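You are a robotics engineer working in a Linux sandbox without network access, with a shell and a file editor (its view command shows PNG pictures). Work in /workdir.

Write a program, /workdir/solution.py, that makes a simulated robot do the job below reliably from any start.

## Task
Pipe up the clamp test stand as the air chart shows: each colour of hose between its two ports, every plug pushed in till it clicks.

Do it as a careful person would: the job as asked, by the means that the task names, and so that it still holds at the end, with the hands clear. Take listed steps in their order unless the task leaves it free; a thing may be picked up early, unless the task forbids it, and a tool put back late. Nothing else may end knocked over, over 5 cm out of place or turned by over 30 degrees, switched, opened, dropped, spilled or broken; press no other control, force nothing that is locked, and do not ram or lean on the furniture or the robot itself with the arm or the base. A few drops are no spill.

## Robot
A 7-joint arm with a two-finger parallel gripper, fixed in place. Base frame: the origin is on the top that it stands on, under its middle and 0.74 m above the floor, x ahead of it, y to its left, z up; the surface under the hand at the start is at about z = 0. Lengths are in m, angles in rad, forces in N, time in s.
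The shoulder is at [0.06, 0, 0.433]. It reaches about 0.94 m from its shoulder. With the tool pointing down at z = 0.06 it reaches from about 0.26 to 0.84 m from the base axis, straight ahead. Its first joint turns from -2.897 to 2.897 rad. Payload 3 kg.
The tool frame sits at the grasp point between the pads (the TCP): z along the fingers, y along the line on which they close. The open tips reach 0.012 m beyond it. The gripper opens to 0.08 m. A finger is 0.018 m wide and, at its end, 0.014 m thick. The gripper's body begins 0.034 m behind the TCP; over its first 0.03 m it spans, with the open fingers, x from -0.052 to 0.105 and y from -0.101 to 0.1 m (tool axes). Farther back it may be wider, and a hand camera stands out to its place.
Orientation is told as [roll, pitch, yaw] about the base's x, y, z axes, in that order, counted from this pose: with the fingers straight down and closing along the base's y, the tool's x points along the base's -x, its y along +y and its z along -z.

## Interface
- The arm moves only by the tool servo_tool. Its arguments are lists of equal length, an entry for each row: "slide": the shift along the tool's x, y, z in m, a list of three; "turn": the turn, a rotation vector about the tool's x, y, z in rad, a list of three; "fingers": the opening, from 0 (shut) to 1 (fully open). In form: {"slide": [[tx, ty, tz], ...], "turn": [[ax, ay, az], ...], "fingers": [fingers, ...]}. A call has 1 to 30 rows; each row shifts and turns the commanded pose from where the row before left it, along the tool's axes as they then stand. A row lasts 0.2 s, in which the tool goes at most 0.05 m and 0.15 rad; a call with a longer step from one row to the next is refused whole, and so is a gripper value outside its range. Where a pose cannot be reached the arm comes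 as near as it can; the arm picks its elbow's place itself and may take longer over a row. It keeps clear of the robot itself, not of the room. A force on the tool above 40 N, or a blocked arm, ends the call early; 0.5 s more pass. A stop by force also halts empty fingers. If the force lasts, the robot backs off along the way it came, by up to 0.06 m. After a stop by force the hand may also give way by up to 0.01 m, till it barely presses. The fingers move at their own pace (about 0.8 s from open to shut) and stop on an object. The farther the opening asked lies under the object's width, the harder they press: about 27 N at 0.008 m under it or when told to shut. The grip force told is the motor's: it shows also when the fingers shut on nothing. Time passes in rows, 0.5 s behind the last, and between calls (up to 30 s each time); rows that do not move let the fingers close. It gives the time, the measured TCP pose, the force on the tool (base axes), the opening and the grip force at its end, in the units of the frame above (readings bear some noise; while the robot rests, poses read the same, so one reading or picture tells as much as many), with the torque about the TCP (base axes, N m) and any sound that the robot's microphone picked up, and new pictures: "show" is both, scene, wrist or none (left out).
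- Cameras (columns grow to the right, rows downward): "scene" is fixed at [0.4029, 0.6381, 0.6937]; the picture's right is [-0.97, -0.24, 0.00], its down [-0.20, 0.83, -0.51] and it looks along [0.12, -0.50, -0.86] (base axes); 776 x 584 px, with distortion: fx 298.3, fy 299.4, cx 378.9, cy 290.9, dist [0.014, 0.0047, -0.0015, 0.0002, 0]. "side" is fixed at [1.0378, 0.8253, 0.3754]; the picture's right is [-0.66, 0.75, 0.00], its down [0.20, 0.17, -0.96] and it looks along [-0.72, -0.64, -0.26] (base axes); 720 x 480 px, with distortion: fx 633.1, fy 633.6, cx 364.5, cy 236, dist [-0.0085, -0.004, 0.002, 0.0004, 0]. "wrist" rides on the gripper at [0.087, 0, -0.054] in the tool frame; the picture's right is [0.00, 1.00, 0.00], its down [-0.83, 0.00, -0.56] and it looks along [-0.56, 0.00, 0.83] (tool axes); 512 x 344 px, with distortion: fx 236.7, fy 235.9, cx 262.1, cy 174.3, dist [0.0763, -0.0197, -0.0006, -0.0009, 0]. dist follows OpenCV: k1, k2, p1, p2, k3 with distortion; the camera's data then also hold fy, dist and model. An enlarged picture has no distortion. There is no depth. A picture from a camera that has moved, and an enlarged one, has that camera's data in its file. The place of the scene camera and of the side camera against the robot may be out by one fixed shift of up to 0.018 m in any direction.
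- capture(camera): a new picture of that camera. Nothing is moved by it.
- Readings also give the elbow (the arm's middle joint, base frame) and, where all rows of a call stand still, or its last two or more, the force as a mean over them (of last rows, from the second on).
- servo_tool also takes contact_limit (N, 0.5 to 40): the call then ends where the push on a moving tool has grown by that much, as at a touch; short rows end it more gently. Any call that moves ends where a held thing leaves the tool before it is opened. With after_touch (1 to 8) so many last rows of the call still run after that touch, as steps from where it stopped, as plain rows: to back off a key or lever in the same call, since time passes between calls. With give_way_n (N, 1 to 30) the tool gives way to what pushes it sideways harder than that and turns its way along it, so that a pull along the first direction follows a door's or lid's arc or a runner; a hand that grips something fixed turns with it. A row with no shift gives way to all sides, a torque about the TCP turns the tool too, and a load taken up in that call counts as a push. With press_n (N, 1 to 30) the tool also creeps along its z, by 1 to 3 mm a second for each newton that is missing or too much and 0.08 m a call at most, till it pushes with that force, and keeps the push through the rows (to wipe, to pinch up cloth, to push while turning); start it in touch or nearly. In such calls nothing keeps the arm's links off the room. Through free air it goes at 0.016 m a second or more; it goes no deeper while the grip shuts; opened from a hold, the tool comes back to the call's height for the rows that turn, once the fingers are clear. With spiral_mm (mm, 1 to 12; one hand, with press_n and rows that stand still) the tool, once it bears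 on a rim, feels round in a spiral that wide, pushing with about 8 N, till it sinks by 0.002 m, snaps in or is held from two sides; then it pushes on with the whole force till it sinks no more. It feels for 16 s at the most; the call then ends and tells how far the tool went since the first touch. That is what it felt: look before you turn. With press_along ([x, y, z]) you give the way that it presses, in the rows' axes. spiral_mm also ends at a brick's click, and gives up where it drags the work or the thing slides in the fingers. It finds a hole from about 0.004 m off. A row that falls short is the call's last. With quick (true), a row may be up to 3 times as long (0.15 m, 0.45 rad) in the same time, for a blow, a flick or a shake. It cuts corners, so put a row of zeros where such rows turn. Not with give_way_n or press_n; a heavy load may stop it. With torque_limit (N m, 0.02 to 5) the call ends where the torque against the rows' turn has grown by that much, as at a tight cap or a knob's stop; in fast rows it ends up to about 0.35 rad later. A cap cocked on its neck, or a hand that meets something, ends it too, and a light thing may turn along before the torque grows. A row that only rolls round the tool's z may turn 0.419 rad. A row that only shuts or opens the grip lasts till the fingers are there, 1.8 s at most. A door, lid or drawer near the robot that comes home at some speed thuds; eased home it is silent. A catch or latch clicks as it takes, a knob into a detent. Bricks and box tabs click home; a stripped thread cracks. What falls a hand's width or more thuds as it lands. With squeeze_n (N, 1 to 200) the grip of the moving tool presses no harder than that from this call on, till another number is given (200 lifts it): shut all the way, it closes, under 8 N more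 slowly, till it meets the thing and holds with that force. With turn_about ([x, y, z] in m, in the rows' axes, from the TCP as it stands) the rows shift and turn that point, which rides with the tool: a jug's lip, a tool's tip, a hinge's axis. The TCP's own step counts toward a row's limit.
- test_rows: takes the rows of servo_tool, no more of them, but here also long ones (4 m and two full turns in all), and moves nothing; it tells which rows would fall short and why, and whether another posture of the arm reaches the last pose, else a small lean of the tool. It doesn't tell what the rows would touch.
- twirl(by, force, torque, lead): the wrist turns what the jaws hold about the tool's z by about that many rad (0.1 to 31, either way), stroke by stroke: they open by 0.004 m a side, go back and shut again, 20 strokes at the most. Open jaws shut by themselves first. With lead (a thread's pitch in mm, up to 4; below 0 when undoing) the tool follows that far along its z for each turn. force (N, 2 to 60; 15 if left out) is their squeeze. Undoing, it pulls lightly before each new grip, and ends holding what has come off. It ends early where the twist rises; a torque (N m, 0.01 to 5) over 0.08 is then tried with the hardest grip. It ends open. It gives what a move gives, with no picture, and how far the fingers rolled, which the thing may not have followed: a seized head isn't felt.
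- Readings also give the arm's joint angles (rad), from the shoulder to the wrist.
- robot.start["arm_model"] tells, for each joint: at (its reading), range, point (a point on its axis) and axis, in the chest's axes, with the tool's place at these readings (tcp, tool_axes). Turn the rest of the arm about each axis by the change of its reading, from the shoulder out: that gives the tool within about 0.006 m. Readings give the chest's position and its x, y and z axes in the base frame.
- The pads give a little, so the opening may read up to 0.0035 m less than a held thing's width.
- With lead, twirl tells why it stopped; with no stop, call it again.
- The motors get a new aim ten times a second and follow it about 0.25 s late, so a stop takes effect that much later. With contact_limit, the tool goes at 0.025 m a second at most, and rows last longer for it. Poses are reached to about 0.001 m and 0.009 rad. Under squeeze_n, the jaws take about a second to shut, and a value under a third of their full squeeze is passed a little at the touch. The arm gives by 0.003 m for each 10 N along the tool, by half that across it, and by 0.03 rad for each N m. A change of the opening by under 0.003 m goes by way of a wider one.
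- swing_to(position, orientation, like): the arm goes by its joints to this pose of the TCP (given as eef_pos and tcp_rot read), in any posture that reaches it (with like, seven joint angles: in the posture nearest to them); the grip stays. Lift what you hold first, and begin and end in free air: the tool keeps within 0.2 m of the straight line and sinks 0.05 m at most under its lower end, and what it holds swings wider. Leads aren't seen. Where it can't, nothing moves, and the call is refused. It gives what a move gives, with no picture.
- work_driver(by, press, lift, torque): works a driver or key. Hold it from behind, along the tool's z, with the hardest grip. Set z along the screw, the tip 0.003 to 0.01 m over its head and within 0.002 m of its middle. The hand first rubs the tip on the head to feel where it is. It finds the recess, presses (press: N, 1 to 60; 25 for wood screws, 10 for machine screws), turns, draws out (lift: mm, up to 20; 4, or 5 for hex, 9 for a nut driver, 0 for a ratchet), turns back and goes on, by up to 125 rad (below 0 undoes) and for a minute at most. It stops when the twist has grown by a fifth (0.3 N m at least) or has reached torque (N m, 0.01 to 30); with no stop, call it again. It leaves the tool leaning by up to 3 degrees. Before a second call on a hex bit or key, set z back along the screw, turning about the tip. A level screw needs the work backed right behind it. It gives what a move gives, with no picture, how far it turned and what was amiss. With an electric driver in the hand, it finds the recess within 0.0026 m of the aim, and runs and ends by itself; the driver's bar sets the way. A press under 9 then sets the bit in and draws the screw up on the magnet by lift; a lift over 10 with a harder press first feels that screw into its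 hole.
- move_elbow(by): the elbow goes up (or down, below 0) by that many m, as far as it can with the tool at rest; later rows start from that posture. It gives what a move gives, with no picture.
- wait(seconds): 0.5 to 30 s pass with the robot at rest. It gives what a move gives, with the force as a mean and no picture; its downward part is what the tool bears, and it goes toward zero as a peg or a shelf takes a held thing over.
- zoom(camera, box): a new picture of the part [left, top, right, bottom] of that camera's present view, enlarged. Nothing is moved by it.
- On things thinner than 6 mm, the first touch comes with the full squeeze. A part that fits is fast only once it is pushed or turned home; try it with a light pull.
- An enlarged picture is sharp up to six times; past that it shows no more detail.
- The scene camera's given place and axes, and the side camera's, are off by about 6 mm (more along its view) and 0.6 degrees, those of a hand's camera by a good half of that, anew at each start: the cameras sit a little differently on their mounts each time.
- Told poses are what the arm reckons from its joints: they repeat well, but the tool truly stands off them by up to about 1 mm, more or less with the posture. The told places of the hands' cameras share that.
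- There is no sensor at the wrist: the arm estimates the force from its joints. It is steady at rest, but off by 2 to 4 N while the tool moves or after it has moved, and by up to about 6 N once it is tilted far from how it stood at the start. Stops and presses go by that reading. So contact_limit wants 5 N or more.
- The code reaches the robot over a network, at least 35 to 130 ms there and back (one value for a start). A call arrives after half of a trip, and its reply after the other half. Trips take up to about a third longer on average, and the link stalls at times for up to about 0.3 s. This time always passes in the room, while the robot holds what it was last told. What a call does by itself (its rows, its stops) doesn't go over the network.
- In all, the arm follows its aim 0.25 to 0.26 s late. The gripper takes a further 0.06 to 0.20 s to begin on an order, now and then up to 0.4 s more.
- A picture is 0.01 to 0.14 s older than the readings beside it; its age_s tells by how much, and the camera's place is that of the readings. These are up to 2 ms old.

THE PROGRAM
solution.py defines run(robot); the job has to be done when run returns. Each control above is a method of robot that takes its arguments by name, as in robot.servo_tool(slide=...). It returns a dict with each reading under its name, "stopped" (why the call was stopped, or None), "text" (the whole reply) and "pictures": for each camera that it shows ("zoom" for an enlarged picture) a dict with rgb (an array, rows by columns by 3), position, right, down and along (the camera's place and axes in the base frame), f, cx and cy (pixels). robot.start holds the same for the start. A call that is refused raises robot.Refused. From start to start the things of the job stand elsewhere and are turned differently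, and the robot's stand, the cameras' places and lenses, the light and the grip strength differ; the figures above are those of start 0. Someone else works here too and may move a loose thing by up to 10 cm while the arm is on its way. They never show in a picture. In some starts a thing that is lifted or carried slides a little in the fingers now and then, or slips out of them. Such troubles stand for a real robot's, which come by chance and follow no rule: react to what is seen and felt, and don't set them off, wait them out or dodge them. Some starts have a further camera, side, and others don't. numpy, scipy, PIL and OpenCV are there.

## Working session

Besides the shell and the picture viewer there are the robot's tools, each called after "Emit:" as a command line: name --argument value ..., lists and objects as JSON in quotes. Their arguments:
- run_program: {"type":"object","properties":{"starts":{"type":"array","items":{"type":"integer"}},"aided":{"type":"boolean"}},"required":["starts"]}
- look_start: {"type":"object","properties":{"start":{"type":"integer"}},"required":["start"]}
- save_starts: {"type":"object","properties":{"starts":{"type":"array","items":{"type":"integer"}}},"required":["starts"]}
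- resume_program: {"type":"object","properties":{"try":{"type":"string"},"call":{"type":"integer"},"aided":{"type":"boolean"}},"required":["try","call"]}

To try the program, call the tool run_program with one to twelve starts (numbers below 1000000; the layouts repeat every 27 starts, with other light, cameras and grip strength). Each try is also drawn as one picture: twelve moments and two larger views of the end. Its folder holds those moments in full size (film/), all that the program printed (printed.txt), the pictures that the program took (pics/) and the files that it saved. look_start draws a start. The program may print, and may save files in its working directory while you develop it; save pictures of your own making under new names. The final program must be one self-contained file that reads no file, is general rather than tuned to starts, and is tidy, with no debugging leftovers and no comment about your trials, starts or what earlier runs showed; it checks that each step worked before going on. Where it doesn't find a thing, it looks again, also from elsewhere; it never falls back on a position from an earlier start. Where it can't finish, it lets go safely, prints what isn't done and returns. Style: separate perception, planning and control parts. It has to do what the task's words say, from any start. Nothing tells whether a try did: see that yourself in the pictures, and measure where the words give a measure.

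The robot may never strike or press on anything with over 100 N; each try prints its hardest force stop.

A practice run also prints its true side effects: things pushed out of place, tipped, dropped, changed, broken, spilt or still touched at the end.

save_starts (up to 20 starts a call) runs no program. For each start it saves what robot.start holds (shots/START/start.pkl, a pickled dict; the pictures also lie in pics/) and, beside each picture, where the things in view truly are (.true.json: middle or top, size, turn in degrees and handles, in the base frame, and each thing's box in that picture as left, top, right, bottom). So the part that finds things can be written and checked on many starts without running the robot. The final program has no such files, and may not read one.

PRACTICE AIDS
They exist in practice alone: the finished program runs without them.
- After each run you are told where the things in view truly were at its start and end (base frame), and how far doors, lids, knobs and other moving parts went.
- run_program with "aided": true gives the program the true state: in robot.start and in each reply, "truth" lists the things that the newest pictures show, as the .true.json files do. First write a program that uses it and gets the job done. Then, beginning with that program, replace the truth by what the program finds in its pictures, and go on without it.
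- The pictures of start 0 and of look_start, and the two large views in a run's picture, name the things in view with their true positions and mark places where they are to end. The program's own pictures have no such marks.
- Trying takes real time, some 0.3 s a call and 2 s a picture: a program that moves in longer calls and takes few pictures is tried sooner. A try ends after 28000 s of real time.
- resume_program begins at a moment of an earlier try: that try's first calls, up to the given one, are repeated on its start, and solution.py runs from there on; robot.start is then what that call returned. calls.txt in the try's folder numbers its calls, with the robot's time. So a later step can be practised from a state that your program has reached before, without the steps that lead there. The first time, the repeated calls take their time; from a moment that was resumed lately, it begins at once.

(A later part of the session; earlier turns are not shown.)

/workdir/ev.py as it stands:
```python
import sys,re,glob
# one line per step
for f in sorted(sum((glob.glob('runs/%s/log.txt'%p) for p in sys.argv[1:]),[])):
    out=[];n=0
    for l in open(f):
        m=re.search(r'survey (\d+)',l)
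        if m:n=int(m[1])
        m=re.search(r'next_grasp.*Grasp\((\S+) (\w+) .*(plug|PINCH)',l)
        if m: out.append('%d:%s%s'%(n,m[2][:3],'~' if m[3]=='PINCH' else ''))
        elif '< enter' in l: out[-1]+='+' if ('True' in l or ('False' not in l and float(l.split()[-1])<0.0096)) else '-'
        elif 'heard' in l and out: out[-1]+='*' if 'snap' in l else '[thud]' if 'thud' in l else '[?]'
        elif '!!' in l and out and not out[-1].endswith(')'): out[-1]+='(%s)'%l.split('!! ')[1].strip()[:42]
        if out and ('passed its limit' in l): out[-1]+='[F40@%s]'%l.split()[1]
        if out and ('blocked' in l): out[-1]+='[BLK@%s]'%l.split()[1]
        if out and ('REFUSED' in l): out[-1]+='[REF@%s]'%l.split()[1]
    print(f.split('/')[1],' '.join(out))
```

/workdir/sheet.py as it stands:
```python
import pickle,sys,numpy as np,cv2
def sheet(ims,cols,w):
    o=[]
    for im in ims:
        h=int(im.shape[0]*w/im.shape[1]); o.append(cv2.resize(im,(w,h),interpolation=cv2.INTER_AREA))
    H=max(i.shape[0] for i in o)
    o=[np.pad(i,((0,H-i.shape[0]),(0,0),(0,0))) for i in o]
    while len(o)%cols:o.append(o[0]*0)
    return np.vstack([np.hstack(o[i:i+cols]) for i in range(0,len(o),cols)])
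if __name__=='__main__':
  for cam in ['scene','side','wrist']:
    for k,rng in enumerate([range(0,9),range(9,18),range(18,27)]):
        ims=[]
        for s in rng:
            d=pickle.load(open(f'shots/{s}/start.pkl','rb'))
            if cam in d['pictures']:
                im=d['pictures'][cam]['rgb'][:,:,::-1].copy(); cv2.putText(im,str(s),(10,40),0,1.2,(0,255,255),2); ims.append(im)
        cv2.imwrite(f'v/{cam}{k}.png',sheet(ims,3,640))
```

Emit:
run_program --starts '[143,146,139,155,156,148,141,145,151]'

```text
start 143: the program ran to its end; ended at 892 s after 753 calls; force stops 0; side effects: none; picture: runs/028_start143/film.png
truly, at the start (base frame, m): green air hose middle [0.45, 0.414, 0.004]; green air plug middle [0.671, 0.423, 0.007], turned -87.0 degrees; green air plug middle [0.23, 0.399, 0.007], turned -84.0 degrees; black air hose middle [0.524, 0.388, 0.004]; black air plug middle [0.743, 0.373, 0.007], turned -96.0 degrees; black air plug middle [0.306, 0.369, 0.007], turned -76.0 degrees; red air hose middle [0.434, 0.344, 0.004]; red air plug middle [0.652, 0.374, 0.007], turned -82.0 degrees; red air plug middle [0.215, 0.319, 0.007], turned -83.0 degrees; yellow air hose middle [0.6, 0.272, 0.004]; yellow air plug middle [0.82, 0.251, 0.007], turned -95.0 degrees; yellow air plug middle [0.38, 0.287, 0.007], turned -94.0 degrees; blue air hose middle [0.441, 0.261, 0.004]; blue air plug middle [0.661, 0.256, 0.007], turned -92.0 degrees; blue air plug middle [0.22, 0.271, 0.007], turned -92.0 degrees; air chart middle [0.482, -0.107, 0.133], turned 179.0 degrees
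truly, at the end (base frame, m): green air hose middle [0.332, 0.126, 0.088]; green air plug middle [0.327, 0.116, 0.08], turned -60.0 degrees; green air plug middle [0.438, 0.177, 0.068], turned 32.0 degrees; black air hose middle [0.615, 0.118, 0.088]; black air plug middle [0.48, 0.177, 0.068], turned -129.0 degrees; black air plug middle [0.712, 0.091, 0.08], turned -87.0 degrees; red air hose middle [0.677, 0.18, 0.084]; red air plug middle [0.692, 0.183, 0.068], turned 86.0 degrees; red air plug middle [0.564, 0.177, 0.068], turned 29.0 degrees; yellow air hose middle [0.275, 0.152, 0.073]; yellow air plug middle [0.396, 0.177, 0.068], turned 45.0 degrees; yellow air plug middle [0.238, 0.116, 0.08], turned 151.0 degrees; blue air hose middle [0.526, 0.08, 0.127]; blue air plug middle [0.522, 0.177, 0.068], turned 84.0 degrees; blue air plug middle [0.623, 0.091, 0.08], turned 87.0 degrees
All ten plugs have clicked in.

start 146: the program ran to its end; ended at 933 s after 767 calls; force stops 0; side effects: none; picture: runs/028_start146/film.png
truly, at the start (base frame, m): green air hose middle [0.328, 0.331, 0.004]; green air plug middle [0.548, 0.332, 0.007], turned -89.0 degrees; green air plug middle [0.107, 0.323, 0.007], turned -89.0 degrees; black air hose middle [0.505, 0.285, 0.004]; black air plug middle [0.721, 0.329, 0.007], turned -78.0 degrees; black air plug middle [0.29, 0.237, 0.007], turned -79.0 degrees; red air hose middle [0.443, 0.263, 0.005]; red air plug middle [0.648, 0.188, 0.012], turned -115.0 degrees; red air plug middle [0.227, 0.304, 0.007], turned -97.0 degrees; yellow air hose middle [0.618, 0.244, 0.006]; yellow air plug middle [0.835, 0.282, 0.007], turned -82.0 degrees; yellow air plug middle [0.4, 0.231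, 0.007], turned -95.0 degrees; blue air hose middle [0.398, 0.214, 0.004]; blue air plug middle [0.618, 0.204, 0.007], turned -93.0 degrees; blue air plug middle [0.178, 0.229, 0.007], turned -94.0 degrees
truly, at the end (base frame, m): green air hose middle [0.332, 0.083, 0.092]; green air plug middle [0.327, 0.066, 0.08], turned -64.0 degrees; green air plug middle [0.438, 0.127, 0.068], turned 0.0 degrees; black air hose middle [0.637, 0.101, 0.092]; black air plug middle [0.712, 0.041, 0.08], turned 33.0 degrees; black air plug middle [0.48, 0.127, 0.068], turned -161.0 degrees; red air hose middle [0.675, 0.118, 0.084]; red air plug middle [0.564, 0.127, 0.068], turned -156.0 degrees; red air plug middle [0.692, 0.133, 0.068], turned -156.0 degrees; yellow air hose middle [0.282, 0.096, 0.067]; yellow air plug middle [0.238, 0.066, 0.08], turned -89.0 degrees; yellow air plug middle [0.396, 0.127, 0.068], turned -8.0 degrees; blue air hose middle [0.521, 0.038, 0.136]; blue air plug middle [0.522, 0.127, 0.068], turned 20.0 degrees; blue air plug middle [0.623, 0.041, 0.08], turned 87.0 degrees
With the blue hose: the plug is not properly in the fingers.
All ten plugs have clicked in.

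start 139: the program ran to its end; ended at 909 s after 763 calls; force stops 0; side effects: none; picture: runs/028_start139/film.png
truly, at the start (base frame, m): green air hose middle [0.262, 0.34, 0.004]; green air plug middle [0.479, 0.378, 0.007], turned -80.0 degrees; green air plug middle [0.046, 0.296, 0.007], turned -79.0 degrees; black air hose middle [0.458, 0.277, 0.004]; black air plug middle [0.678, 0.263, 0.007], turned -93.0 degrees; black air plug middle [0.238, 0.283, 0.007], turned -89.0 degrees; red air hose middle [0.358, 0.312, 0.004]; red air plug middle [0.573, 0.358, 0.007], turned -73.0 degrees; red air plug middle [0.139, 0.291, 0.007], turned -87.0 degrees; yellow air hose middle [0.617, 0.303, 0.005]; yellow air plug middle [0.833, 0.34, 0.007], turned -86.0 degrees; yellow air plug middle [0.406, 0.24, 0.007], turned -70.0 degrees; blue air hose middle [0.38, 0.255, 0.004]; blue air plug middle [0.601, 0.255, 0.007], turned -90.0 degrees; blue air plug middle [0.159, 0.255, 0.007], turned -91.0 degrees
truly, at the end (base frame, m): green air hose middle [0.338, 0.159, 0.085]; green air plug middle [0.327, 0.116, 0.08], turned -59.0 degrees; green air plug middle [0.438, 0.177, 0.068], turned -29.0 degrees; black air hose middle [0.624, 0.131, 0.087]; black air plug middle [0.712, 0.091, 0.08], turned 34.0 degrees; black air plug middle [0.48, 0.177, 0.068], turned 84.0 degrees; red air hose middle [0.675, 0.18, 0.084]; red air plug middle [0.692, 0.183, 0.068], turned 85.0 degrees; red air plug middle [0.564, 0.177, 0.068], turned 24.0 degrees; yellow air hose middle [0.296, 0.121, 0.086]; yellow air plug middle [0.238, 0.116, 0.08], turned -28.0 degrees; yellow air plug middle [0.396, 0.177, 0.068], turned 9.0 degrees; blue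 air hose middle [0.513, 0.113, 0.116]; blue air plug middle [0.522, 0.177, 0.068], turned 25.0 degrees; blue air plug middle [0.623, 0.091, 0.08], turned 86.0 degrees
All ten plugs have clicked in.

start 155: the program ran to its end; ended at 1080 s after 860 calls; force stops 0; side effects: none; picture: runs/028_start155/film.png
truly, at the start (base frame, m): green air hose middle [0.314, 0.379, 0.004]; green air plug middle [0.534, 0.392, 0.007], turned -88.0 degrees; green air plug middle [0.094, 0.36, 0.007], turned -85.0 degrees; black air hose middle [0.476, 0.403, 0.004]; black air plug middle [0.696, 0.383, 0.007], turned -95.0 degrees; black air plug middle [0.256, 0.417, 0.007], turned -94.0 degrees; red air hose middle [0.417, 0.326, 0.004]; red air plug middle [0.638, 0.322, 0.007], turned -90.0 degrees; red air plug middle [0.197, 0.336, 0.007], turned -92.0 degrees; yellow air hose middle [0.496, 0.307, 0.004]; yellow air plug middle [0.717, 0.316, 0.007], turned -86.0 degrees; yellow air plug middle [0.276, 0.292, 0.007], turned -87.0 degrees; blue air hose middle [0.304, 0.259, 0.004]; blue air plug middle [0.524, 0.256, 0.007], turned -91.0 degrees; blue air plug middle [0.083, 0.267, 0.007], turned -92.0 degrees; air chart middle [0.469, -0.105, 0.133], turned -178.0 degrees
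truly, at the end (base frame, m): green air hose middle [0.284, 0.154, 0.086]; green air plug middle [0.277, 0.116, 0.08], turned -94.0 degrees; green air plug middle [0.388, 0.178, 0.068], turned -28.0 degrees; black air hose middle [0.586, 0.148, 0.083]; black air plug middle [0.662, 0.091, 0.08], turned 33.0 degrees; black air plug middle [0.43, 0.177, 0.068], turned -129.0 degrees; red air hose middle [0.549, 0.118, 0.08]; red air plug middle [0.514, 0.177, 0.068], turned 51.0 degrees; red air plug middle [0.642, 0.183, 0.068], turned 161.0 degrees; yellow air hose middle [0.229, 0.167, 0.078]; yellow air plug middle [0.346, 0.177, 0.068], turned -24.0 degrees; yellow air plug middle [0.188, 0.116, 0.08], turned -179.0 degrees; blue air hose middle [0.479, 0.079, 0.125]; blue air plug middle [0.472, 0.177, 0.068], turned 80.0 degrees; blue air plug middle [0.573, 0.091, 0.08], turned 85.0 degrees
With the red hose: the plug has moved too far in the fingers.
All ten plugs have clicked in.

start 156: the program ran to its end; ended at 783 s after 682 calls; force stops 0; side effects: none; picture: runs/028_start156/film.png
truly, at the start (base frame, m): green air hose middle [0.378, 0.326, 0.004]; green air plug middle [0.599, 0.337, 0.007], turned -87.0 degrees; green air plug middle [0.158, 0.311, 0.007], turned -87.0 degrees; black air hose middle [0.572, 0.33, 0.004]; black air plug middle [0.786, 0.277, 0.007], turned -103.0 degrees; black air plug middle [0.357, 0.377, 0.007], turned -103.0 degrees; red air hose middle [0.362, 0.261, 0.004]; red air plug middle [0.582, 0.252, 0.007], turned -94.0 degrees; red air plug middle [0.141, 0.27, 0.007], turned -92.0 degrees; yellow air hose middle [0.612, 0.23, 0.005]; yellow air plug middle [0.831, 0.202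, 0.007], turned -96.0 degrees; yellow air plug middle [0.4, 0.282, 0.007], turned -115.0 degrees; blue air hose middle [0.426, 0.244, 0.004]; blue air plug middle [0.644, 0.274, 0.007], turned -84.0 degrees; blue air plug middle [0.207, 0.22, 0.007], turned -84.0 degrees; air chart middle [0.391, -0.126, 0.133], turned -174.0 degrees
truly, at the end (base frame, m): green air hose middle [0.33, 0.073, 0.094]; green air plug middle [0.438, 0.127, 0.068], turned 70.0 degrees; green air plug middle [0.327, 0.066, 0.08], turned 178.0 degrees; black air hose middle [0.62, 0.077, 0.091]; black air plug middle [0.48, 0.127, 0.068], turned -129.0 degrees; black air plug middle [0.712, 0.041, 0.08], turned -86.0 degrees; red air hose middle [0.676, 0.117, 0.087]; red air plug middle [0.564, 0.127, 0.068], turned -160.0 degrees; red air plug middle [0.692, 0.133, 0.068], turned -155.0 degrees; yellow air hose middle [0.274, 0.093, 0.079]; yellow air plug middle [0.396, 0.127, 0.068], turned 55.0 degrees; yellow air plug middle [0.238, 0.066, 0.08], turned 151.0 degrees; blue air hose middle [0.521, 0.04, 0.136]; blue air plug middle [0.522, 0.127, 0.068], turned 54.0 degrees; blue air plug middle [0.623, 0.041, 0.08], turned 87.0 degrees
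All ten plugs have clicked in.

start 148: the program ran to its end; ended at 2600 s after 2080 calls; force stops 0; side effects: none; picture: runs/028_start148/film.png
truly, at the start (base frame, m): green air hose middle [0.4, 0.413, 0.004]; green air plug middle [0.621, 0.406, 0.007], turned -91.0 degrees; green air plug middle [0.18, 0.413, 0.007], turned -91.0 degrees; black air hose middle [0.501, 0.389, 0.004]; black air plug middle [0.719, 0.364, 0.007], turned -98.0 degrees; black air plug middle [0.281, 0.389, 0.007], turned -86.0 degrees; red air hose middle [0.246, 0.305, 0.004]; red air plug middle [0.466, 0.321, 0.007], turned -86.0 degrees; red air plug middle [0.025, 0.296, 0.007], turned -87.0 degrees; yellow air hose middle [0.502, 0.305, 0.004]; yellow air plug middle [0.722, 0.318, 0.007], turned -86.0 degrees; yellow air plug middle [0.282, 0.285, 0.007], turned -85.0 degrees; blue air hose middle [0.283, 0.254, 0.004]; blue air plug middle [0.503, 0.261, 0.007], turned -89.0 degrees; blue air plug middle [0.062, 0.252, 0.007], turned -89.0 degrees; air chart middle [0.434, -0.099, 0.133], turned -174.0 degrees
truly, at the end (base frame, m): green air hose middle [0.306, 0.141, 0.09]; green air plug middle [0.277, 0.116, 0.08], turned -65.0 degrees; green air plug middle [0.388, 0.177, 0.068], turned 59.0 degrees; black air hose middle [0.582, 0.152, 0.077]; black air plug middle [0.662, 0.091, 0.08], turned 62.0 degrees; black air plug middle [0.43, 0.177, 0.068], turned -158.0 degrees; red air hose middle [0.342, 0.337, 0.005]; red air plug middle [0.422, 0.279, 0.007], turned 126.0 degrees; red air plug middle [0.271, 0.37, 0.007], turned -114.0 degrees; yellow air hose middle [0.261, 0.132, 0.088]; yellow air plug middle [0.188, 0.116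, 0.08], turned -91.0 degrees; yellow air plug middle [0.346, 0.177, 0.068], turned 72.0 degrees; blue air hose middle [0.499, 0.178, 0.086]; blue air plug middle [0.573, 0.091, 0.081], turned -180.0 degrees; blue air plug middle [0.472, 0.177, 0.068], turned -9.0 degrees
With the red hose: the plug did not go into valve SUPPLY.
With the red hose: the plug did not go into valve SUPPLY.
With the red hose: the plug did not go into valve SUPPLY.
With the red hose: the plug did not go into valve SUPPLY.
With the red hose: the plug did not go into valve SUPPLY.
With the red hose: the plug did not go into valve SUPPLY.
With the red hose: the plug did not go into valve SUPPLY.
Not done: no plug in valve SUPPLY, regulator AIR.

start 141: the program ran to its end; ended at 907 s after 747 calls; force stops 0; side effects: none; picture: runs/028_start141/film.png
truly, at the start (base frame, m): green air hose middle [0.427, 0.362, 0.004]; green air plug middle [0.647, 0.344, 0.007], turned -94.0 degrees; green air plug middle [0.207, 0.375, 0.007], turned -94.0 degrees; black air hose middle [0.509, 0.253, 0.004]; black air plug middle [0.729, 0.27, 0.007], turned -86.0 degrees; black air plug middle [0.289, 0.232, 0.007], turned -85.0 degrees; red air hose middle [0.351, 0.301, 0.004]; red air plug middle [0.57, 0.291, 0.007], turned -86.0 degrees; red air plug middle [0.134, 0.339, 0.007], turned -100.0 degrees; yellow air hose middle [0.586, 0.228, 0.004]; yellow air plug middle [0.806, 0.218, 0.007], turned -92.0 degrees; yellow air plug middle [0.365, 0.231, 0.007], turned -91.0 degrees; blue air hose middle [0.407, 0.217, 0.004]; blue air plug middle [0.628, 0.208, 0.007], turned -93.0 degrees; blue air plug middle [0.187, 0.232, 0.007], turned -94.0 degrees; air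 chart middle [0.561, -0.131, 0.133], turned -173.0 degrees
truly, at the end (base frame, m): green air hose middle [0.332, 0.086, 0.085]; green air plug middle [0.327, 0.066, 0.08], turned -49.0 degrees; green air plug middle [0.438, 0.127, 0.068], turned -27.0 degrees; black air hose middle [0.636, 0.1, 0.091]; black air plug middle [0.712, 0.041, 0.08], turned 36.0 degrees; black air plug middle [0.48, 0.127, 0.068], turned -164.0 degrees; red air hose middle [0.675, 0.122, 0.092]; red air plug middle [0.692, 0.133, 0.068], turned 56.0 degrees; red air plug middle [0.564, 0.127, 0.068], turned 21.0 degrees; yellow air hose middle [0.269, 0.099, 0.078]; yellow air plug middle [0.238, 0.066, 0.08], turned -102.0 degrees; yellow air plug middle [0.396, 0.127, 0.068], turned -72.0 degrees; blue air hose middle [0.583, 0.055, 0.093]; blue air plug middle [0.522, 0.127, 0.068], turned 148.0 degrees; blue air plug middle [0.623, 0.041, 0.08], turned 168.0 degrees
All ten plugs have clicked in.

start 145: the program ran to its end; ended at 942 s after 759 calls; force stops 0; side effects: none; picture: runs/028_start145/film.png
truly, at the start (base frame, m): green air hose middle [0.362, 0.397, 0.004]; green air plug middle [0.582, 0.404, 0.007], turned -88.0 degrees; green air plug middle [0.142, 0.385, 0.007], turned -87.0 degrees; black air hose middle [0.523, 0.376, 0.004]; black air plug middle [0.742, 0.396, 0.007], turned -84.0 degrees; black air plug middle [0.304, 0.349, 0.007], turned -84.0 degrees; red air hose middle [0.305, 0.28, 0.004]; red air plug middle [0.52, 0.325, 0.007], turned -83.0 degrees; red air plug middle [0.089, 0.235, 0.007], turned -79.0 degrees; yellow air hose middle [0.541, 0.272, 0.004]; yellow air plug middle [0.761, 0.275, 0.007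], turned -90.0 degrees; yellow air plug middle [0.325, 0.237, 0.007], turned -74.0 degrees; blue air hose middle [0.402, 0.291, 0.004]; blue air plug middle [0.621, 0.304, 0.007], turned -83.0 degrees; blue air plug middle [0.182, 0.29, 0.007], turned -87.0 degrees; air chart middle [0.476, -0.121, 0.133], turned 180.0 degrees
truly, at the end (base frame, m): green air hose middle [0.333, 0.118, 0.095]; green air plug middle [0.438, 0.177, 0.068], turned 88.0 degrees; green air plug middle [0.327, 0.116, 0.08], turned 175.0 degrees; black air hose middle [0.626, 0.126, 0.095]; black air plug middle [0.48, 0.177, 0.068], turned -160.0 degrees; black air plug middle [0.712, 0.091, 0.08], turned -88.0 degrees; red air hose middle [0.648, 0.231, 0.084]; red air plug middle [0.692, 0.183, 0.068], turned 84.0 degrees; red air plug middle [0.564, 0.177, 0.068], turned -17.0 degrees; yellow air hose middle [0.283, 0.14, 0.081]; yellow air plug middle [0.238, 0.116, 0.08], turned -89.0 degrees; yellow air plug middle [0.396, 0.177, 0.068], turned 8.0 degrees; blue air hose middle [0.525, 0.081, 0.124]; blue air plug middle [0.522, 0.177, 0.068], turned 87.0 degrees; blue air plug middle [0.623, 0.091, 0.08], turned 87.0 degrees
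All ten plugs have clicked in.

start 151: the program ran to its end; ended at 831 s after 722 calls; force stops 0; side effects: none; picture: runs/028_start151/film.png
truly, at the start (base frame, m): green air hose middle [0.396, 0.376, 0.004]; green air plug middle [0.617, 0.375, 0.007], turned -90.0 degrees; green air plug middle [0.176, 0.37, 0.007], turned -89.0 degrees; black air hose middle [0.604, 0.305, 0.004]; black air plug middle [0.825, 0.318, 0.007], turned -86.0 degrees; black air plug middle [0.385, 0.287, 0.007], turned -86.0 degrees; red air hose middle [0.512, 0.25, 0.004]; red air plug middle [0.733, 0.249, 0.007], turned -91.0 degrees; red air plug middle [0.292, 0.259, 0.007], turned -91.0 degrees; yellow air hose middle [0.592, 0.263, 0.004]; yellow air plug middle [0.812, 0.274, 0.007], turned -86.0 degrees; yellow air plug middle [0.373, 0.243, 0.007], turned -82.0 degrees; blue air hose middle [0.405, 0.218, 0.004]; blue air plug middle [0.625, 0.214, 0.007], turned -92.0 degrees; blue air plug middle [0.184, 0.228, 0.007], turned -92.0 degrees
truly, at the end (base frame, m): green air hose middle [0.332, 0.073, 0.09]; green air plug middle [0.327, 0.066, 0.08], turned -65.0 degrees; green air plug middle [0.438, 0.126, 0.068], turned -61.0 degrees; black air hose middle [0.637, 0.103, 0.09]; black air plug middle [0.48, 0.127, 0.068], turned -6.0 degrees; black air plug middle [0.712, 0.041, 0.08], turned -87.0 degrees; red air hose middle [0.672, 0.12, 0.093]; red air plug middle [0.564, 0.128, 0.068], turned -154.0 degrees; red air plug middle [0.692, 0.133, 0.068], turned -153.0 degrees; yellow air hose middle [0.274, 0.094, 0.076]; yellow air plug middle [0.238, 0.066, 0.08], turned -88.0 degrees; yellow air plug middle [0.396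, 0.127, 0.068], turned 20.0 degrees; blue air hose middle [0.522, 0.038, 0.137]; blue air plug middle [0.522, 0.127, 0.068], turned 75.0 degrees; blue air plug middle [0.623, 0.041, 0.08], turned 84.0 degrees
All ten plugs have clicked in.
```

```bash
cd /workdir; python ev.py '028*'; cat st.py
```

```text
028_start139 1:yel+* 2:yel+* 3:gre+* 4:gre~ 5:gre+* 6:bla+* 7:bla+* 8:blu+* 9:blu~ 10:blu+* 11:red+* 12:red+*
028_start141 1:bla+* 2:bla+* 3:blu++* 4:blu+* 5:red+* 6:red+* 7:yel~ 8:yel+* 9:yel+* 10:gre+* 11:gre+*
028_start143 1:bla+* 2:bla+* 3:blu+* 4:blu+* 5:red+* 6:red+* 7:yel~ 8:yel+* 9:yel~ 10:yel+* 11:gre+* 12:gre+*
028_start145 1:bla+* 2:bla+* 3:blu+* 4:blu+* 5:yel~ 6:yel+* 7:yel+* 8:gre+* 9:gre+* 10:red~ 11:red+* 12:red+*
028_start146 1:bla+* 2:bla+* 3:blu+* 4:blu(take_plug the plug is not properly in the ) 5:blu+* 6:yel+* 7:yel~ 8:yel+* 9:gre+* 10:gre+* 11:red+* 12:red+*
028_start148 1:bla+* 2:bla+* 3:yel+* 4:yel~ 5:yel+* 6:gre+* 7:gre~ 8:gre+* 9:blu~ 10:blu-+* 11:blu~ 12:blu~ 13:blu+* 14:red+* 15:red+++++++(plug_in the plug did not go into valve SUP) 16:red+++++++(plug_in the plug did not go into valve SUP) 17:red~ 18:red~ 19:red-+++-+-(plug_in the plug did not go into valve SUP) 20:red~ 21:red~ 22:red+++----(plug_in the plug did not go into valve SUP) 23:red~ 24:red------+(plug_in the plug did not go into valve SUP) 25:red~ 26:red+++++++(plug_in the plug did not go into valve SUP)[?] 27:red+------(plug_in the plug did not go into valve SUP) 28:red~
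028_start151 1:bla+* 2:bla-++* 3:blu--+* 4:blu+* 5:yel+* 6:yel+* 7:gre+* 8:gre+* 9:red+* 10:red+*
028_start155 1:bla+* 2:bla+* 3:yel+* 4:yel~ 5:yel+* 6:gre-+* 7:gre~ 8:gre-+* 9:blu~ 10:blu+* 11:blu+* 12:red(plug_in the plug has moved too far in the ) 13:red+* 14:red+*
028_start156 1:yel+* 2:yel+*[REF@c162] 3:gre+* 4:gre+* 5:bla+* 6:bla+* 7:blu+* 8:blu+* 9:red+* 10:red+*
import sys,re
# st.py run step : log lines of one step
n=0
for l in open('runs/%s/log.txt'%sys.argv[1]):
    m=re.search(r'survey (\d+)',l)
    if m:n=int(m[1])
    if str(n) in sys.argv[2].split(',') and (len(sys.argv)<4 or re.search(sys.argv[3],l)): print(re.sub(r' +',' ',l.rstrip())[:190])
```

View /workdir/runs/028_start148/film.png

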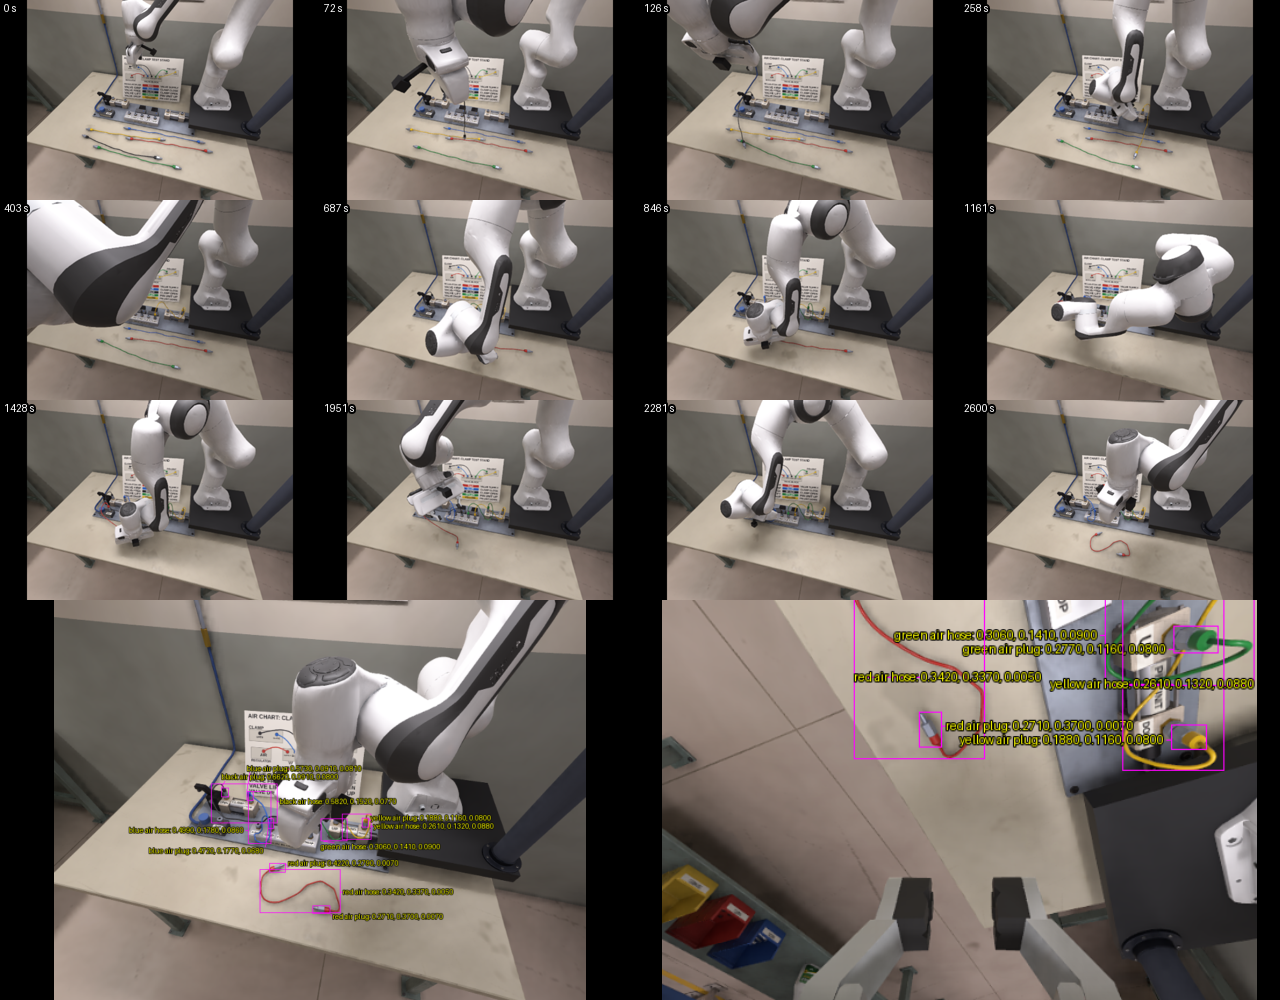

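```bash
cd /workdir && python st.py 028_start148 15 | head -150
```

```text
1011.4 c813 survey 15 red 222 {'regulator AIR'} [0.65 0.369 0.011] h126 t0
1011.4 c813 < next_grasp . -> Grasp(2.1 red Pose([0.6549 0.3624 0.02 ] h126 l45.0) plug tail 0.00)
1011.4 c813 > take_plug
1018.2 c814 servo [0.4293, 0.4195, 0.4231] h270 l40 F [0.3, 0.6, 1.3] w 0.0502
1020.7 c815 swing [0.6554, 0.3625, 0.2395] h137 l45 F [-1.1, 0.3, 1.0] w 0.0502
1022.0 c816 swing [0.6543, 0.3623, 0.0596] h126 l45 F [-1.7, 0.0, 1.0] w 0.0502
1022.8 c817 servo [0.6543, 0.3622, 0.0596] h126 l45 F [-0.7, -0.2, 1.0] w 0.0502
1022.8 c818 fit 58 plug_edges q0.54 Part([0.6509 0.3691 0.01 ] [-0.598 0.801 -0. ]) moved [ 0.6911 0.1956 -1.036 ] tool [-29.9 0.7 40.9] ang 45.0 -0.7
1024.5 c819 servo [0.6556, 0.3624, 0.0392] h126 l45 F [-0.7, 0.9, 0.8] w 0.0261
1027.0 c820 servo [0.6555, 0.3626, 0.0195] h126 l45 F [0.9, 1.4, 2.1] w 0.0261
1028.3 c821 servo [0.656, 0.3627, 0.0196] h127 l45 F [0.7, 1.3, 2.8] w 0.0145
1030.3 c822 servo [0.6557, 0.3624, 0.0891] h127 l45 F [0.6, 0.4, -0.9] w 0.0145
1030.3 c823 fit 59 plug_edges q0.43 Part([0.6502 0.3698 0.0802] [-0.605 0.797 -0.002]) moved [-0.6085 0.6844 0.1928] tool [ 0.1 -0.1 12.5] ang 44.9 -0.5
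1030.3 c823 fit 60 plug_edges q0.84 Part([0.6509 0.3692 0.076 ] [-0.609 0.792 0.036]) moved [ 0.0338 0.0958 -3.9369] tool [-3.4 0.1 14.8] ang 47.1 -0.8
1030.3 c823 > plug_in
1030.3 c823 < second_seat red Part([-0.0034 0.0001 0.0148] [ 0.732 -0.015 0.681]) valve SUPPLY Pose([0.6556 0.3627 0.089 ] h127 l45.0) -> Pose([0.5152 0.1906 0.0756] h84 l-47.1)
1032.8 c824 swing [0.6562, 0.3628, 0.2998] h128 l45 F [-0.5, -1.1, -1.9] w 0.0145
1034.2 c825 swing [0.6214, 0.3208, 0.2694] h116 l23 F [-0.8, 0.6, -1.8] w 0.0145
1035.6 c826 swing [0.5855, 0.2778, 0.2394] h104 l0 F [2.0, 2.6, 0.5] w 0.0145
1036.8 c827 swing [0.5506, 0.2338, 0.2198] h94 l-24 F [-0.5, 1.8, 2.0] w 0.0145
1038.3 c828 swing [0.5151, 0.1914, 0.1996] h83 l-47 F [-0.7, 4.2, 0.8] w 0.0139
1039.5 c829 swing [0.515, 0.1903, 0.0995] h84 l-47 F [1.4, 1.6, 1.3] w 0.0139
1040.2 c830 servo [0.515, 0.1908, 0.0994] h84 l-47 F [1.5, 1.1, 1.1] w 0.0139
1040.2 c831 fit 61 plug_edges q0.66 Part([0.5138 0.1776 0.0907] [-0.014 0.005 -1. ]) moved [-0.1501 0.112 -1.3223] tool [-2.4 -0.1 15.7] ang 47.3 -0.8
1040.2 c831 fit 62 plug_edges q0.77 Part([0.5137 0.177 0.0908] [-0.012 0.024 -1. ]) moved [-0.2181 -0.4028 -1.1708] tool [-2.9 -0.1 16. ] ang 48.4 -0.8
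1040.2 c831 fit 63 port_edges q0.43 Part([0.5145 0.177 0.0581] [-0. -0. 1.]) moved [ 0.5621 -0.4033 -0.367 ] tool [21.1 0.7 38.2] ang -132.9 0.0
1040.2 c831 < sight valve SUPPLY 84.000 -> Pose([0.516 0.1908 0.0761] h84 l-48.4)
1041.6 c832 servo [0.5162, 0.1911, 0.0922] h84 l-49 F [0.7, 2.5, 3.1] w 0.0139
1043.3 c833 servo [0.5159, 0.1904, 0.0847] h84 l-49 F [0.6, 1.3, 7.6] w 0.0145
1043.3 c833 < enter . -> 0.009
1045.1 c834 servo [0.5161, 0.1908, 0.0789] h84 l-49 F [-1.6, -0.1, 18.0] w 0.0145
1046.0 c835 servo [0.5164, 0.1907, 0.0785] h84 l-49 F [-1.5, -0.7, 19.8] w 0.0142
1047.0 c836 servo [0.5165, 0.1904, 0.0775] h84 l-49 F [-5.1, -1.1, 25.5] w 0.0139
1047.7 c837 servo [0.5164, 0.1903, 0.0776] h84 l-49 F [-3.7, -0.3, 20.5] w 0.0139
1048.5 c838 servo [0.5164, 0.1903, 0.0776] h84 l-49 F [-2.6, 0.2, 17.5] w 0.0139
1049.3 c839 servo [0.5164, 0.1902, 0.0776] h84 l-49 F [-1.6, 0.6, 14.4] w 0.0139
1050.0 c840 servo [0.5163, 0.1902, 0.0776] h84 l-49 F [-0.6, 0.5, 11.4] w 0.0139
1050.8 c841 servo [0.5163, 0.1901, 0.0777] h84 l-49 F [-0.1, 0.6, 8.5] w 0.0139
1051.5 c842 servo [0.5162, 0.19, 0.0779] h84 l-49 F [1.2, 0.7, 2.4] w 0.0139
1053.3 c843 servo [0.516, 0.1906, 0.0998] h84 l-49 F [-0.6, 2.2, -1.2] w 0.0139
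1054.2 c844 servo [0.516, 0.1905, 0.0997] h84 l-49 F [-0.7, 2.4, -0.6] w 0.0139
1055.6 c845 servo [0.5158, 0.1903, 0.0905] h84 l-49 F [-0.8, 1.3, 1.0] w 0.0139
1057.1 c846 servo [0.5173, 0.2038, 0.0907] h84 l-49 F [-1.6, 0.3, 0.9] w 0.0139
1059.7 c847 servo [0.5139, 0.1764, 0.0903] h84 l-48 F [0.1, 3.1, 0.7] w 0.0139
1061.4 c848 servo [0.516, 0.1899, 0.0995] h84 l-48 F [-1.3, -0.1, -1.0] w 0.0139
1062.2 c849 servo [0.516, 0.1898, 0.0995] h84 l-48 F [-1.2, -0.1, -1.2] w 0.0139
1062.2 c850 fit 64 plug_edges q0.72 Part([0.5147 0.177 0.0912] [-0.004 0.001 -1. ]) moved [ 0.259 -0.0711 -0.4374] tool [-2.6 0.2 16.3] ang 48.4 -0.3
1062.2 c850 fit 65 plug_edges q0.75 Part([0.5147 0.1767 0.0913] [-0.004 0.002 -1. ]) moved [ 0.2316 -0.3235 -0.3701] tool [-2.8 0.2 16.4] ang 48.5 -0.3
1062.2 c850 fit 66 port_edges q0.50 Part([0.5142 0.1771 0.0581] [-0. -0. 1.]) moved [ 0.272 -0.366 -0.4499] tool [22.2 -0.4 38.2] ang -131.6 -0.0
1062.2 c850 < sight valve SUPPLY 84.000 -> Pose([0.5155 0.1909 0.0764] h84 l-48.4)
1063.6 c851 servo [0.5153, 0.1907, 0.0923] h84 l-48 F [-1.3, 1.4, 1.6] w 0.0139
1065.3 c852 servo [0.5157, 0.1903, 0.0844] h84 l-49 F [-2.2, 0.7, 6.1] w 0.0139
1065.3 c852 < enter . -> 0.008
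1067.1 c853 servo [0.5157, 0.1905, 0.0787] h84 l-49 F [-4.2, 0.8, 18.3] w 0.0139
1068.0 c854 servo [0.5156, 0.1905, 0.0783] h84 l-49 F [-2.7, 0.3, 21.8] w 0.0139
1068.8 c855 servo [0.5157, 0.1905, 0.0783] h84 l-49 F [-5.2, 0.4, 20.3] w 0.0139
1069.5 c856 servo [0.5155, 0.1904, 0.0783] h84 l-49 F [-1.4, 1.0, 16.8] w 0.0139
1070.2 c857 servo [0.5156, 0.1904, 0.0783] h84 l-49 F [-2.6, 1.0, 10.8] w 0.0139
1071.0 c858 servo [0.5156, 0.1903, 0.0783] h84 l-49 F [-1.5, 1.4, 7.6] w 0.0139
1071.8 c859 servo [0.5155, 0.1902, 0.0784] h84 l-49 F [-1.0, 1.2, 4.1] w 0.0139
1073.5 c860 servo [0.5151, 0.1902, 0.0996] h84 l-49 F [0.6, 2.0, -3.2] w 0.0139
1074.3 c861 servo [0.5151, 0.1901, 0.0996] h84 l-49 F [0.2, 2.1, -3.2] w 0.0139
1075.6 c862 servo [0.5153, 0.19, 0.0906] h84 l-49 F [1.3, 2.9, 0.3] w 0.0139
1077.2 c863 servo [0.5172, 0.2041, 0.0909] h84 l-49 F [1.4, -0.4, -0.2] w 0.0139
1079.7 c864 servo [0.5136, 0.1765, 0.0906] h84 l-49 F [2.1, 4.6, 2.0] w 0.0139
1081.5 c865 servo [0.5154, 0.1901, 0.1] h84 l-49 F [0.5, -0.5, -1.5] w 0.0139
1082.2 c866 servo [0.5154, 0.19, 0.1001] h84 l-49 F [0.3, -0.8, -1.1] w 0.0139
1082.2 c867 fit 67 plug_edges q0.70 Part([0.5146 0.177 0.0919] [ 0. 0. -1.]) moved [ 0.3886 -0.1032 0.3162] tool [-2.9 0.6 16.1] ang 48.4 0.0
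1082.2 c867 fit 68 plug_edges q0.71 Part([0.5146 0.1769 0.0919] [-0. -0.004 -1. ]) moved [ 0.3813 -0.1955 0.3471] tool [-2.9 0.6 16.2] ang 48.2 -0.0
1082.2 c867 fit 69 port_edges q0.41 Part([0.5127 0.1777 0.0582] [ 0. -0. 1.]) moved [-1.1931 0.2616 -0.3194] tool [22.7 -1.3 38.1] ang -131.6 0.0
1082.2 c867 < sight valve SUPPLY 84.000 -> Pose([0.5136 0.1916 0.0762] h84 l-48.4)
1083.8 c868 servo [0.514, 0.1905, 0.0921] h84 l-49 F [0.8, 2.2, 0.5] w 0.0139
1085.5 c869 servo [0.5145, 0.1908, 0.0843] h84 l-49 F [2.9, 2.7, 6.9] w 0.0139
1085.5 c869 < enter . -> 0.008
1087.3 c870 servo [0.5151, 0.1908, 0.0792] h84 l-49 F [2.2, -0.9, 18.6] w 0.0139
1088.2 c871 servo [0.5154, 0.1909, 0.0785] h84 l-49 F [2.0, -1.0, 21.0] w 0.0139
1089.0 c872 servo [0.5154, 0.1908, 0.0785] h84 l-49 F [2.0, -0.7, 17.5] w 0.0139
1089.7 c873 servo [0.5154, 0.1908, 0.0785] h84 l-49 F [2.9, -0.3, 14.6] w 0.0139
1090.5 c874 servo [0.5154, 0.1907, 0.0786] h84 l-49 F [3.4, 0.4, 11.4] w 0.0139
1091.2 c875 servo [0.5153, 0.1907, 0.0786] h84 l-49 F [4.2, 0.3, 8.2] w 0.0139
1092.0 c876 servo [0.5153, 0.1906, 0.0786] h84 l-48 F [5.1, 1.0, 5.0] w 0.0139
1092.9 c877 servo [0.5152, 0.1906, 0.079] h84 l-48 F [7.3, 0.4, -1.1] w 0.0139
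1094.6 c878 servo [0.5133, 0.1907, 0.1001] h84 l-49 F [-0.2, 0.7, -0.4] w 0.0139
1095.4 c879 servo [0.5133, 0.1907, 0.1] h84 l-49 F [0.2, 0.9, -0.2] w 0.0139
1096.8 c880 servo [0.5131, 0.1907, 0.0904] h84 l-49 F [-0.9, 1.4, 0.6] w 0.0139
1098.3 c881 servo [0.515, 0.2045, 0.0904] h84 l-49 F [-0.9, 0.3, 1.2] w 0.0139
1100.9 c882 servo [0.512, 0.1769, 0.0901] h84 l-49 F [-0.9, 4.9, -0.4] w 0.0139
1102.6 c883 servo [0.5136, 0.1906, 0.0996] h84 l-49 F [0.3, 0.9, -0.3] w 0.0139
1103.3 c884 servo [0.5136, 0.1906, 0.0996] h84 l-49 F [0.1, 1.0, -0.4] w 0.0139
1103.3 c885 fit 70 plug_edges q0.68 Part([0.5125 0.1776 0.0913] [ 0.008 -0.001 -1. ]) moved [-0.1855 -0.0782 -0.3373] tool [-2.7 0.4 16.4] ang 48.4 0.4
1103.3 c885 fit 71 plug_edges q0.81 Part([0.5124 0.1764 0.0917] [ 0.004 -0.032 -0.999]) moved [-0.3241 -1.2728 0.0263] tool [-3.7 0.4 17.1] ang 46.6 0.4
1103.3 c885 fit 72 port_edges q0.52 Part([0.5144 0.1769 0.0581] [-0. -0. 1.]) moved [ 0.5115 -0.5997 -0.3941] tool [21.8 2.4 38.9] ang -131.6 -0.0
1103.3 c885 < sight valve SUPPLY 84.000 -> Pose([0.5156 0.1918 0.0766] h84 l-46.6)
1104.8 c886 servo [0.515, 0.1906, 0.0925] h84 l-47 F [1.0, 2.2, 1.3] w 0.0139
1106.5 c887 servo [0.5151, 0.1908, 0.0845] h84 l-47 F [0.0, 1.8, 5.6] w 0.0139
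1106.5 c887 < enter . -> 0.008
1108.3 c888 servo [0.5155, 0.1909, 0.0788] h84 l-47 F [-4.6, 2.7, 17.5] w 0.0139
1109.2 c889 servo [0.5157, 0.1909, 0.0785] h84 l-47 F [-4.9, 2.6, 19.9] w 0.0139
1110.0 c890 servo [0.5157, 0.1909, 0.0785] h84 l-47 F [-5.1, 2.6, 20.0] w 0.0139
1110.7 c891 servo [0.5157, 0.1908, 0.0786] h84 l-47 F [-3.8, 2.9, 15.1] w 0.0139
1111.5 c892 servo [0.5156, 0.1908, 0.0786] h84 l-47 F [-2.8, 3.4, 12.2] w 0.0139
1112.2 c893 servo [0.5156, 0.1907, 0.0786] h84 l-47 F [-2.3, 4.0, 8.7] w 0.0139
1113.0 c894 servo [0.5155, 0.1906, 0.0788] h84 l-47 F [-0.5, 4.1, 2.5] w 0.0139
1114.7 c895 servo [0.5154, 0.1907, 0.0998] h84 l-47 F [0.0, 3.4, -0.4] w 0.0139
1115.5 c896 servo [0.5156, 0.1906, 0.0997] h84 l-47 F [-0.1, 3.5, -0.1] w 0.0139
1116.8 c897 servo [0.5155, 0.1908, 0.0916] h84 l-47 F [-0.3, 1.0, 2.2] w 0.0139
1118.4 c898 servo [0.5172, 0.2046, 0.0913] h84 l-47 F [-0.1, 1.2, -0.4] w 0.0139
1120.9 c899 servo [0.514, 0.1771, 0.0908] h84 l-46 F [-0.6, 3.1, 0.1] w 0.0139
1122.7 c900 servo [0.5152, 0.1912, 0.1009] h84 l-47 F [1.0, 1.1, -0.1] w 0.0139
1123.4 c901 servo [0.5153, 0.1912, 0.1009] h84 l-47 F [0.9, 1.0, -0.1] w 0.0139
1123.4 c902 fit 73 plug_edges q0.71 Part([0.514 0.1768 0.0925] [ 0.002 -0.001 -1. ]) moved [-0.4568 -0.0463 0.9283] tool [-4.5 -0.1 16.5] ang 46.6 0.1
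1123.4 c902 fit 74 plug_edges q0.79 Part([0.5141 0.1774 0.0926] [-0.003 -0.025 -1. ]) moved [-0.3542 0.5231 0.9727] tool [-4.1 -0. 16. ] ang 45.2 -0.0
1123.4 c902 fit 75 port_edges q0.55 Part([0.5144 0.1769 0.0581] [ 0. -0. 1.]) moved [ 0.4533 -0.582 -0.4363] tool [20.6 0.3 40.1] ang -133.4 0.0
1123.4 c902 < sight valve SUPPLY 84.000 -> Pose([0.516 0.1918 0.0757] h84 l-46.6)
1125.1 c903 servo [0.5163, 0.1916, 0.0914] h84 l-47 F [0.4, 0.9, 1.3] w 0.0139
1126.8 c904 servo [0.5157, 0.1914, 0.0842] h84 l-47 F [0.1, -0.9, 6.1] w 0.0139
1126.8 c904 < enter . -> 0.009
1128.6 c905 servo [0.516, 0.1915, 0.0795] h84 l-47 F [-3.4, -0.9, 18.8] w 0.0139
1129.5 c906 servo [0.516, 0.1913, 0.0784] h84 l-47 F [-3.9, -1.3, 21.3] w 0.0139
1130.3 c907 servo [0.516, 0.1912, 0.0784] h84 l-47 F [-3.6, -0.9, 19.6] w 0.0139
1131.0 c908 servo [0.516, 0.1911, 0.0784] h84 l-47 F [-2.4, 0.0, 13.5] w 0.0139
1131.8 c909 servo [0.516, 0.1911, 0.0784] h84 l-47 F [-1.5, 0.3, 10.6] w 0.0139
1132.5 c910 servo [0.5159, 0.191, 0.0785] h84 l-47 F [0.0, 0.4, 7.8] w 0.0139
1133.2 c911 servo [0.5159, 0.1909, 0.0785] h84 l-47 F [0.9, 0.7, 4.9] w 0.0139
1135.0 c912 servo [0.5158, 0.1919, 0.0998] h84 l-47 F [-0.2, 0.9, -2.4] w 0.0139
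1135.8 c913 servo [0.5159, 0.1918, 0.0997] h84 l-47 F [-0.7, 0.8, -2.6] w 0.0139
1137.1 c914 servo [0.5161, 0.1914, 0.0909] h84 l-47 F [-1.1, 0.1, 1.4] w 0.0139
1138.7 c915 servo [0.5173, 0.2044, 0.0908] h84 l-47 F [-0.6, 0.2, -0.4] w 0.0139
1141.2 c916 servo [0.5144, 0.1775, 0.0904] h84 l-46 F [1.3, 2.2, -0.2] w 0.0139
1143.0 c917 servo [0.5154, 0.1923, 0.1003] h84 l-47 F [-1.0, 1.4, -1.4] w 0.0139
1143.7 c918 servo [0.5155, 0.192, 0.1002] h84 l-47 F [-1.3, 1.9, -1.0] w 0.0139
1143.7 c919 fit 76 plug_edges q0.63 Part([0.5139 0.177 0.092 ] [ 0.001 -0.003 -1. ]) moved [-0.4265 0.0929 0.3947] tool [-4.7 -0.5 16.2] ang 46.4 0.1
1143.7 c919 fit 77 plug_edges q0.84 Part([0.5141 0.1776 0.092 ] [-0.007 -0.038 -0.999]) moved [-0.2861 0.7491 0.4222] tool [-4.3 -0.4 15.7] ang 44.3 -0.2
1143.7 c919 fit 78 port_edges q0.50 Part([0.5142 0.1771 0.0582] [-0. -0. 1.]) moved [ 0.3183 -0.3428 -0.2584] tool [19.9 -0.2 39.2] ang -133.4 -0.0
1143.7 c919 < sight valve SUPPLY 84.000 -> Pose([0.5161 0.191 0.076 ] h84 l-44.3)
1145.2 c920 servo [0.516, 0.1908, 0.0921] h84 l-45 F [1.0, 1.8, 0.3] w 0.0125
1146.9 c921 servo [0.5155, 0.1908, 0.0849] h84 l-45 F [-2.1, 1.2, 6.8] w 0.0125
1146.9 c921 < enter . -> 0.009
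1148.7 c922 servo [0.5161, 0.191, 0.0795] h84 l-45 F [-5.6, 1.2, 16.3] w 0.0125
1149.6 c923 servo [0.5164, 0.1911, 0.079] h84 l-45 F [-7.1, 0.2, 21.4] w 0.0125
1150.3 c924 servo [0.5163, 0.191, 0.0791] h84 l-45 F [-2.9, 1.5, 14.8] w 0.0125
1151.1 c925 servo [0.5163, 0.191, 0.0791] h84 l-45 F [-5.0, 1.5, 12.3] w 0.0125
1151.8 c926 servo [0.5163, 0.191, 0.0791] h84 l-44 F [-4.4, 1.4, 9.2] w 0.0125
1152.6 c927 servo [0.5163, 0.191, 0.0791] h84 l-44 F [-2.6, -0.2, 6.3] w 0.0125
1153.3 c928 servo [0.5162, 0.1909, 0.0791] h84 l-44 F [-1.8, 0.3, 3.6] w 0.0125
1155.1 c929 servo [0.5156, 0.1899, 0.1002] h84 l-44 F [1.6, 1.5, -1.7] w 0.0125
1155.8 c930 servo [0.5157, 0.1899, 0.1002] h84 l-44 F [1.4, 1.6, -1.5] w 0.0125
1157.2 c931 servo [0.5159, 0.1904, 0.0904] h84 l-44 F [0.4, 2.6, -0.5] w 0.0125
1158.8 c932 servo [0.5172, 0.2046, 0.0913] h84 l-44 F [-0.2, 0.5, -0.1] w 0.0125
1161.3 c933 servo [0.5143, 0.1769, 0.091] h84 l-44 F [0.7, 3.4, 0.3] w 0.0125Exception ignored on flushing sys.stdout:
BrokenPipeError: [Errno 32] Broken pipe
```

```bash
cd /workdir && cat sh.py; python sh.py 3 520 028_start148/f063.jpg 028_start148/f066.jpg 028_start148/f069.jpg 028_start148/f072.jpg 028_start148/f078.jpg 028_start148/f090.jpg; cp v/a.jpg v/b.jpg;  python sh.py 2 800 028_start148/r14.jpg 028_start148/r15.jpg
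```

```text
import sys,glob,cv2
from sheet import sheet
# usage: sh.py cols w pattern...
def rd(f):
    im=cv2.imread(f)
    if f.split('/')[-1][0] in 'sr':
        im=im[:int(im.shape[0]*.92),int(im.shape[1]*.1):int(im.shape[1]*.92)].copy()
        cv2.putText(im,f.split('/')[1][9:],(20,im.shape[0]-20),0,1.2,(255,0,0),3)
    return im
ims=[rd(f) for p in sys.argv[3:] for f in (sorted(glob.glob('runs/'+p.rstrip('$')))[-1:] if p.endswith('$') else sorted(glob.glob('runs/'+p)))]
cv2.imwrite('v/a.jpg',sheet(ims,int(sys.argv[1]),int(sys.argv[2])),[1,88])
```

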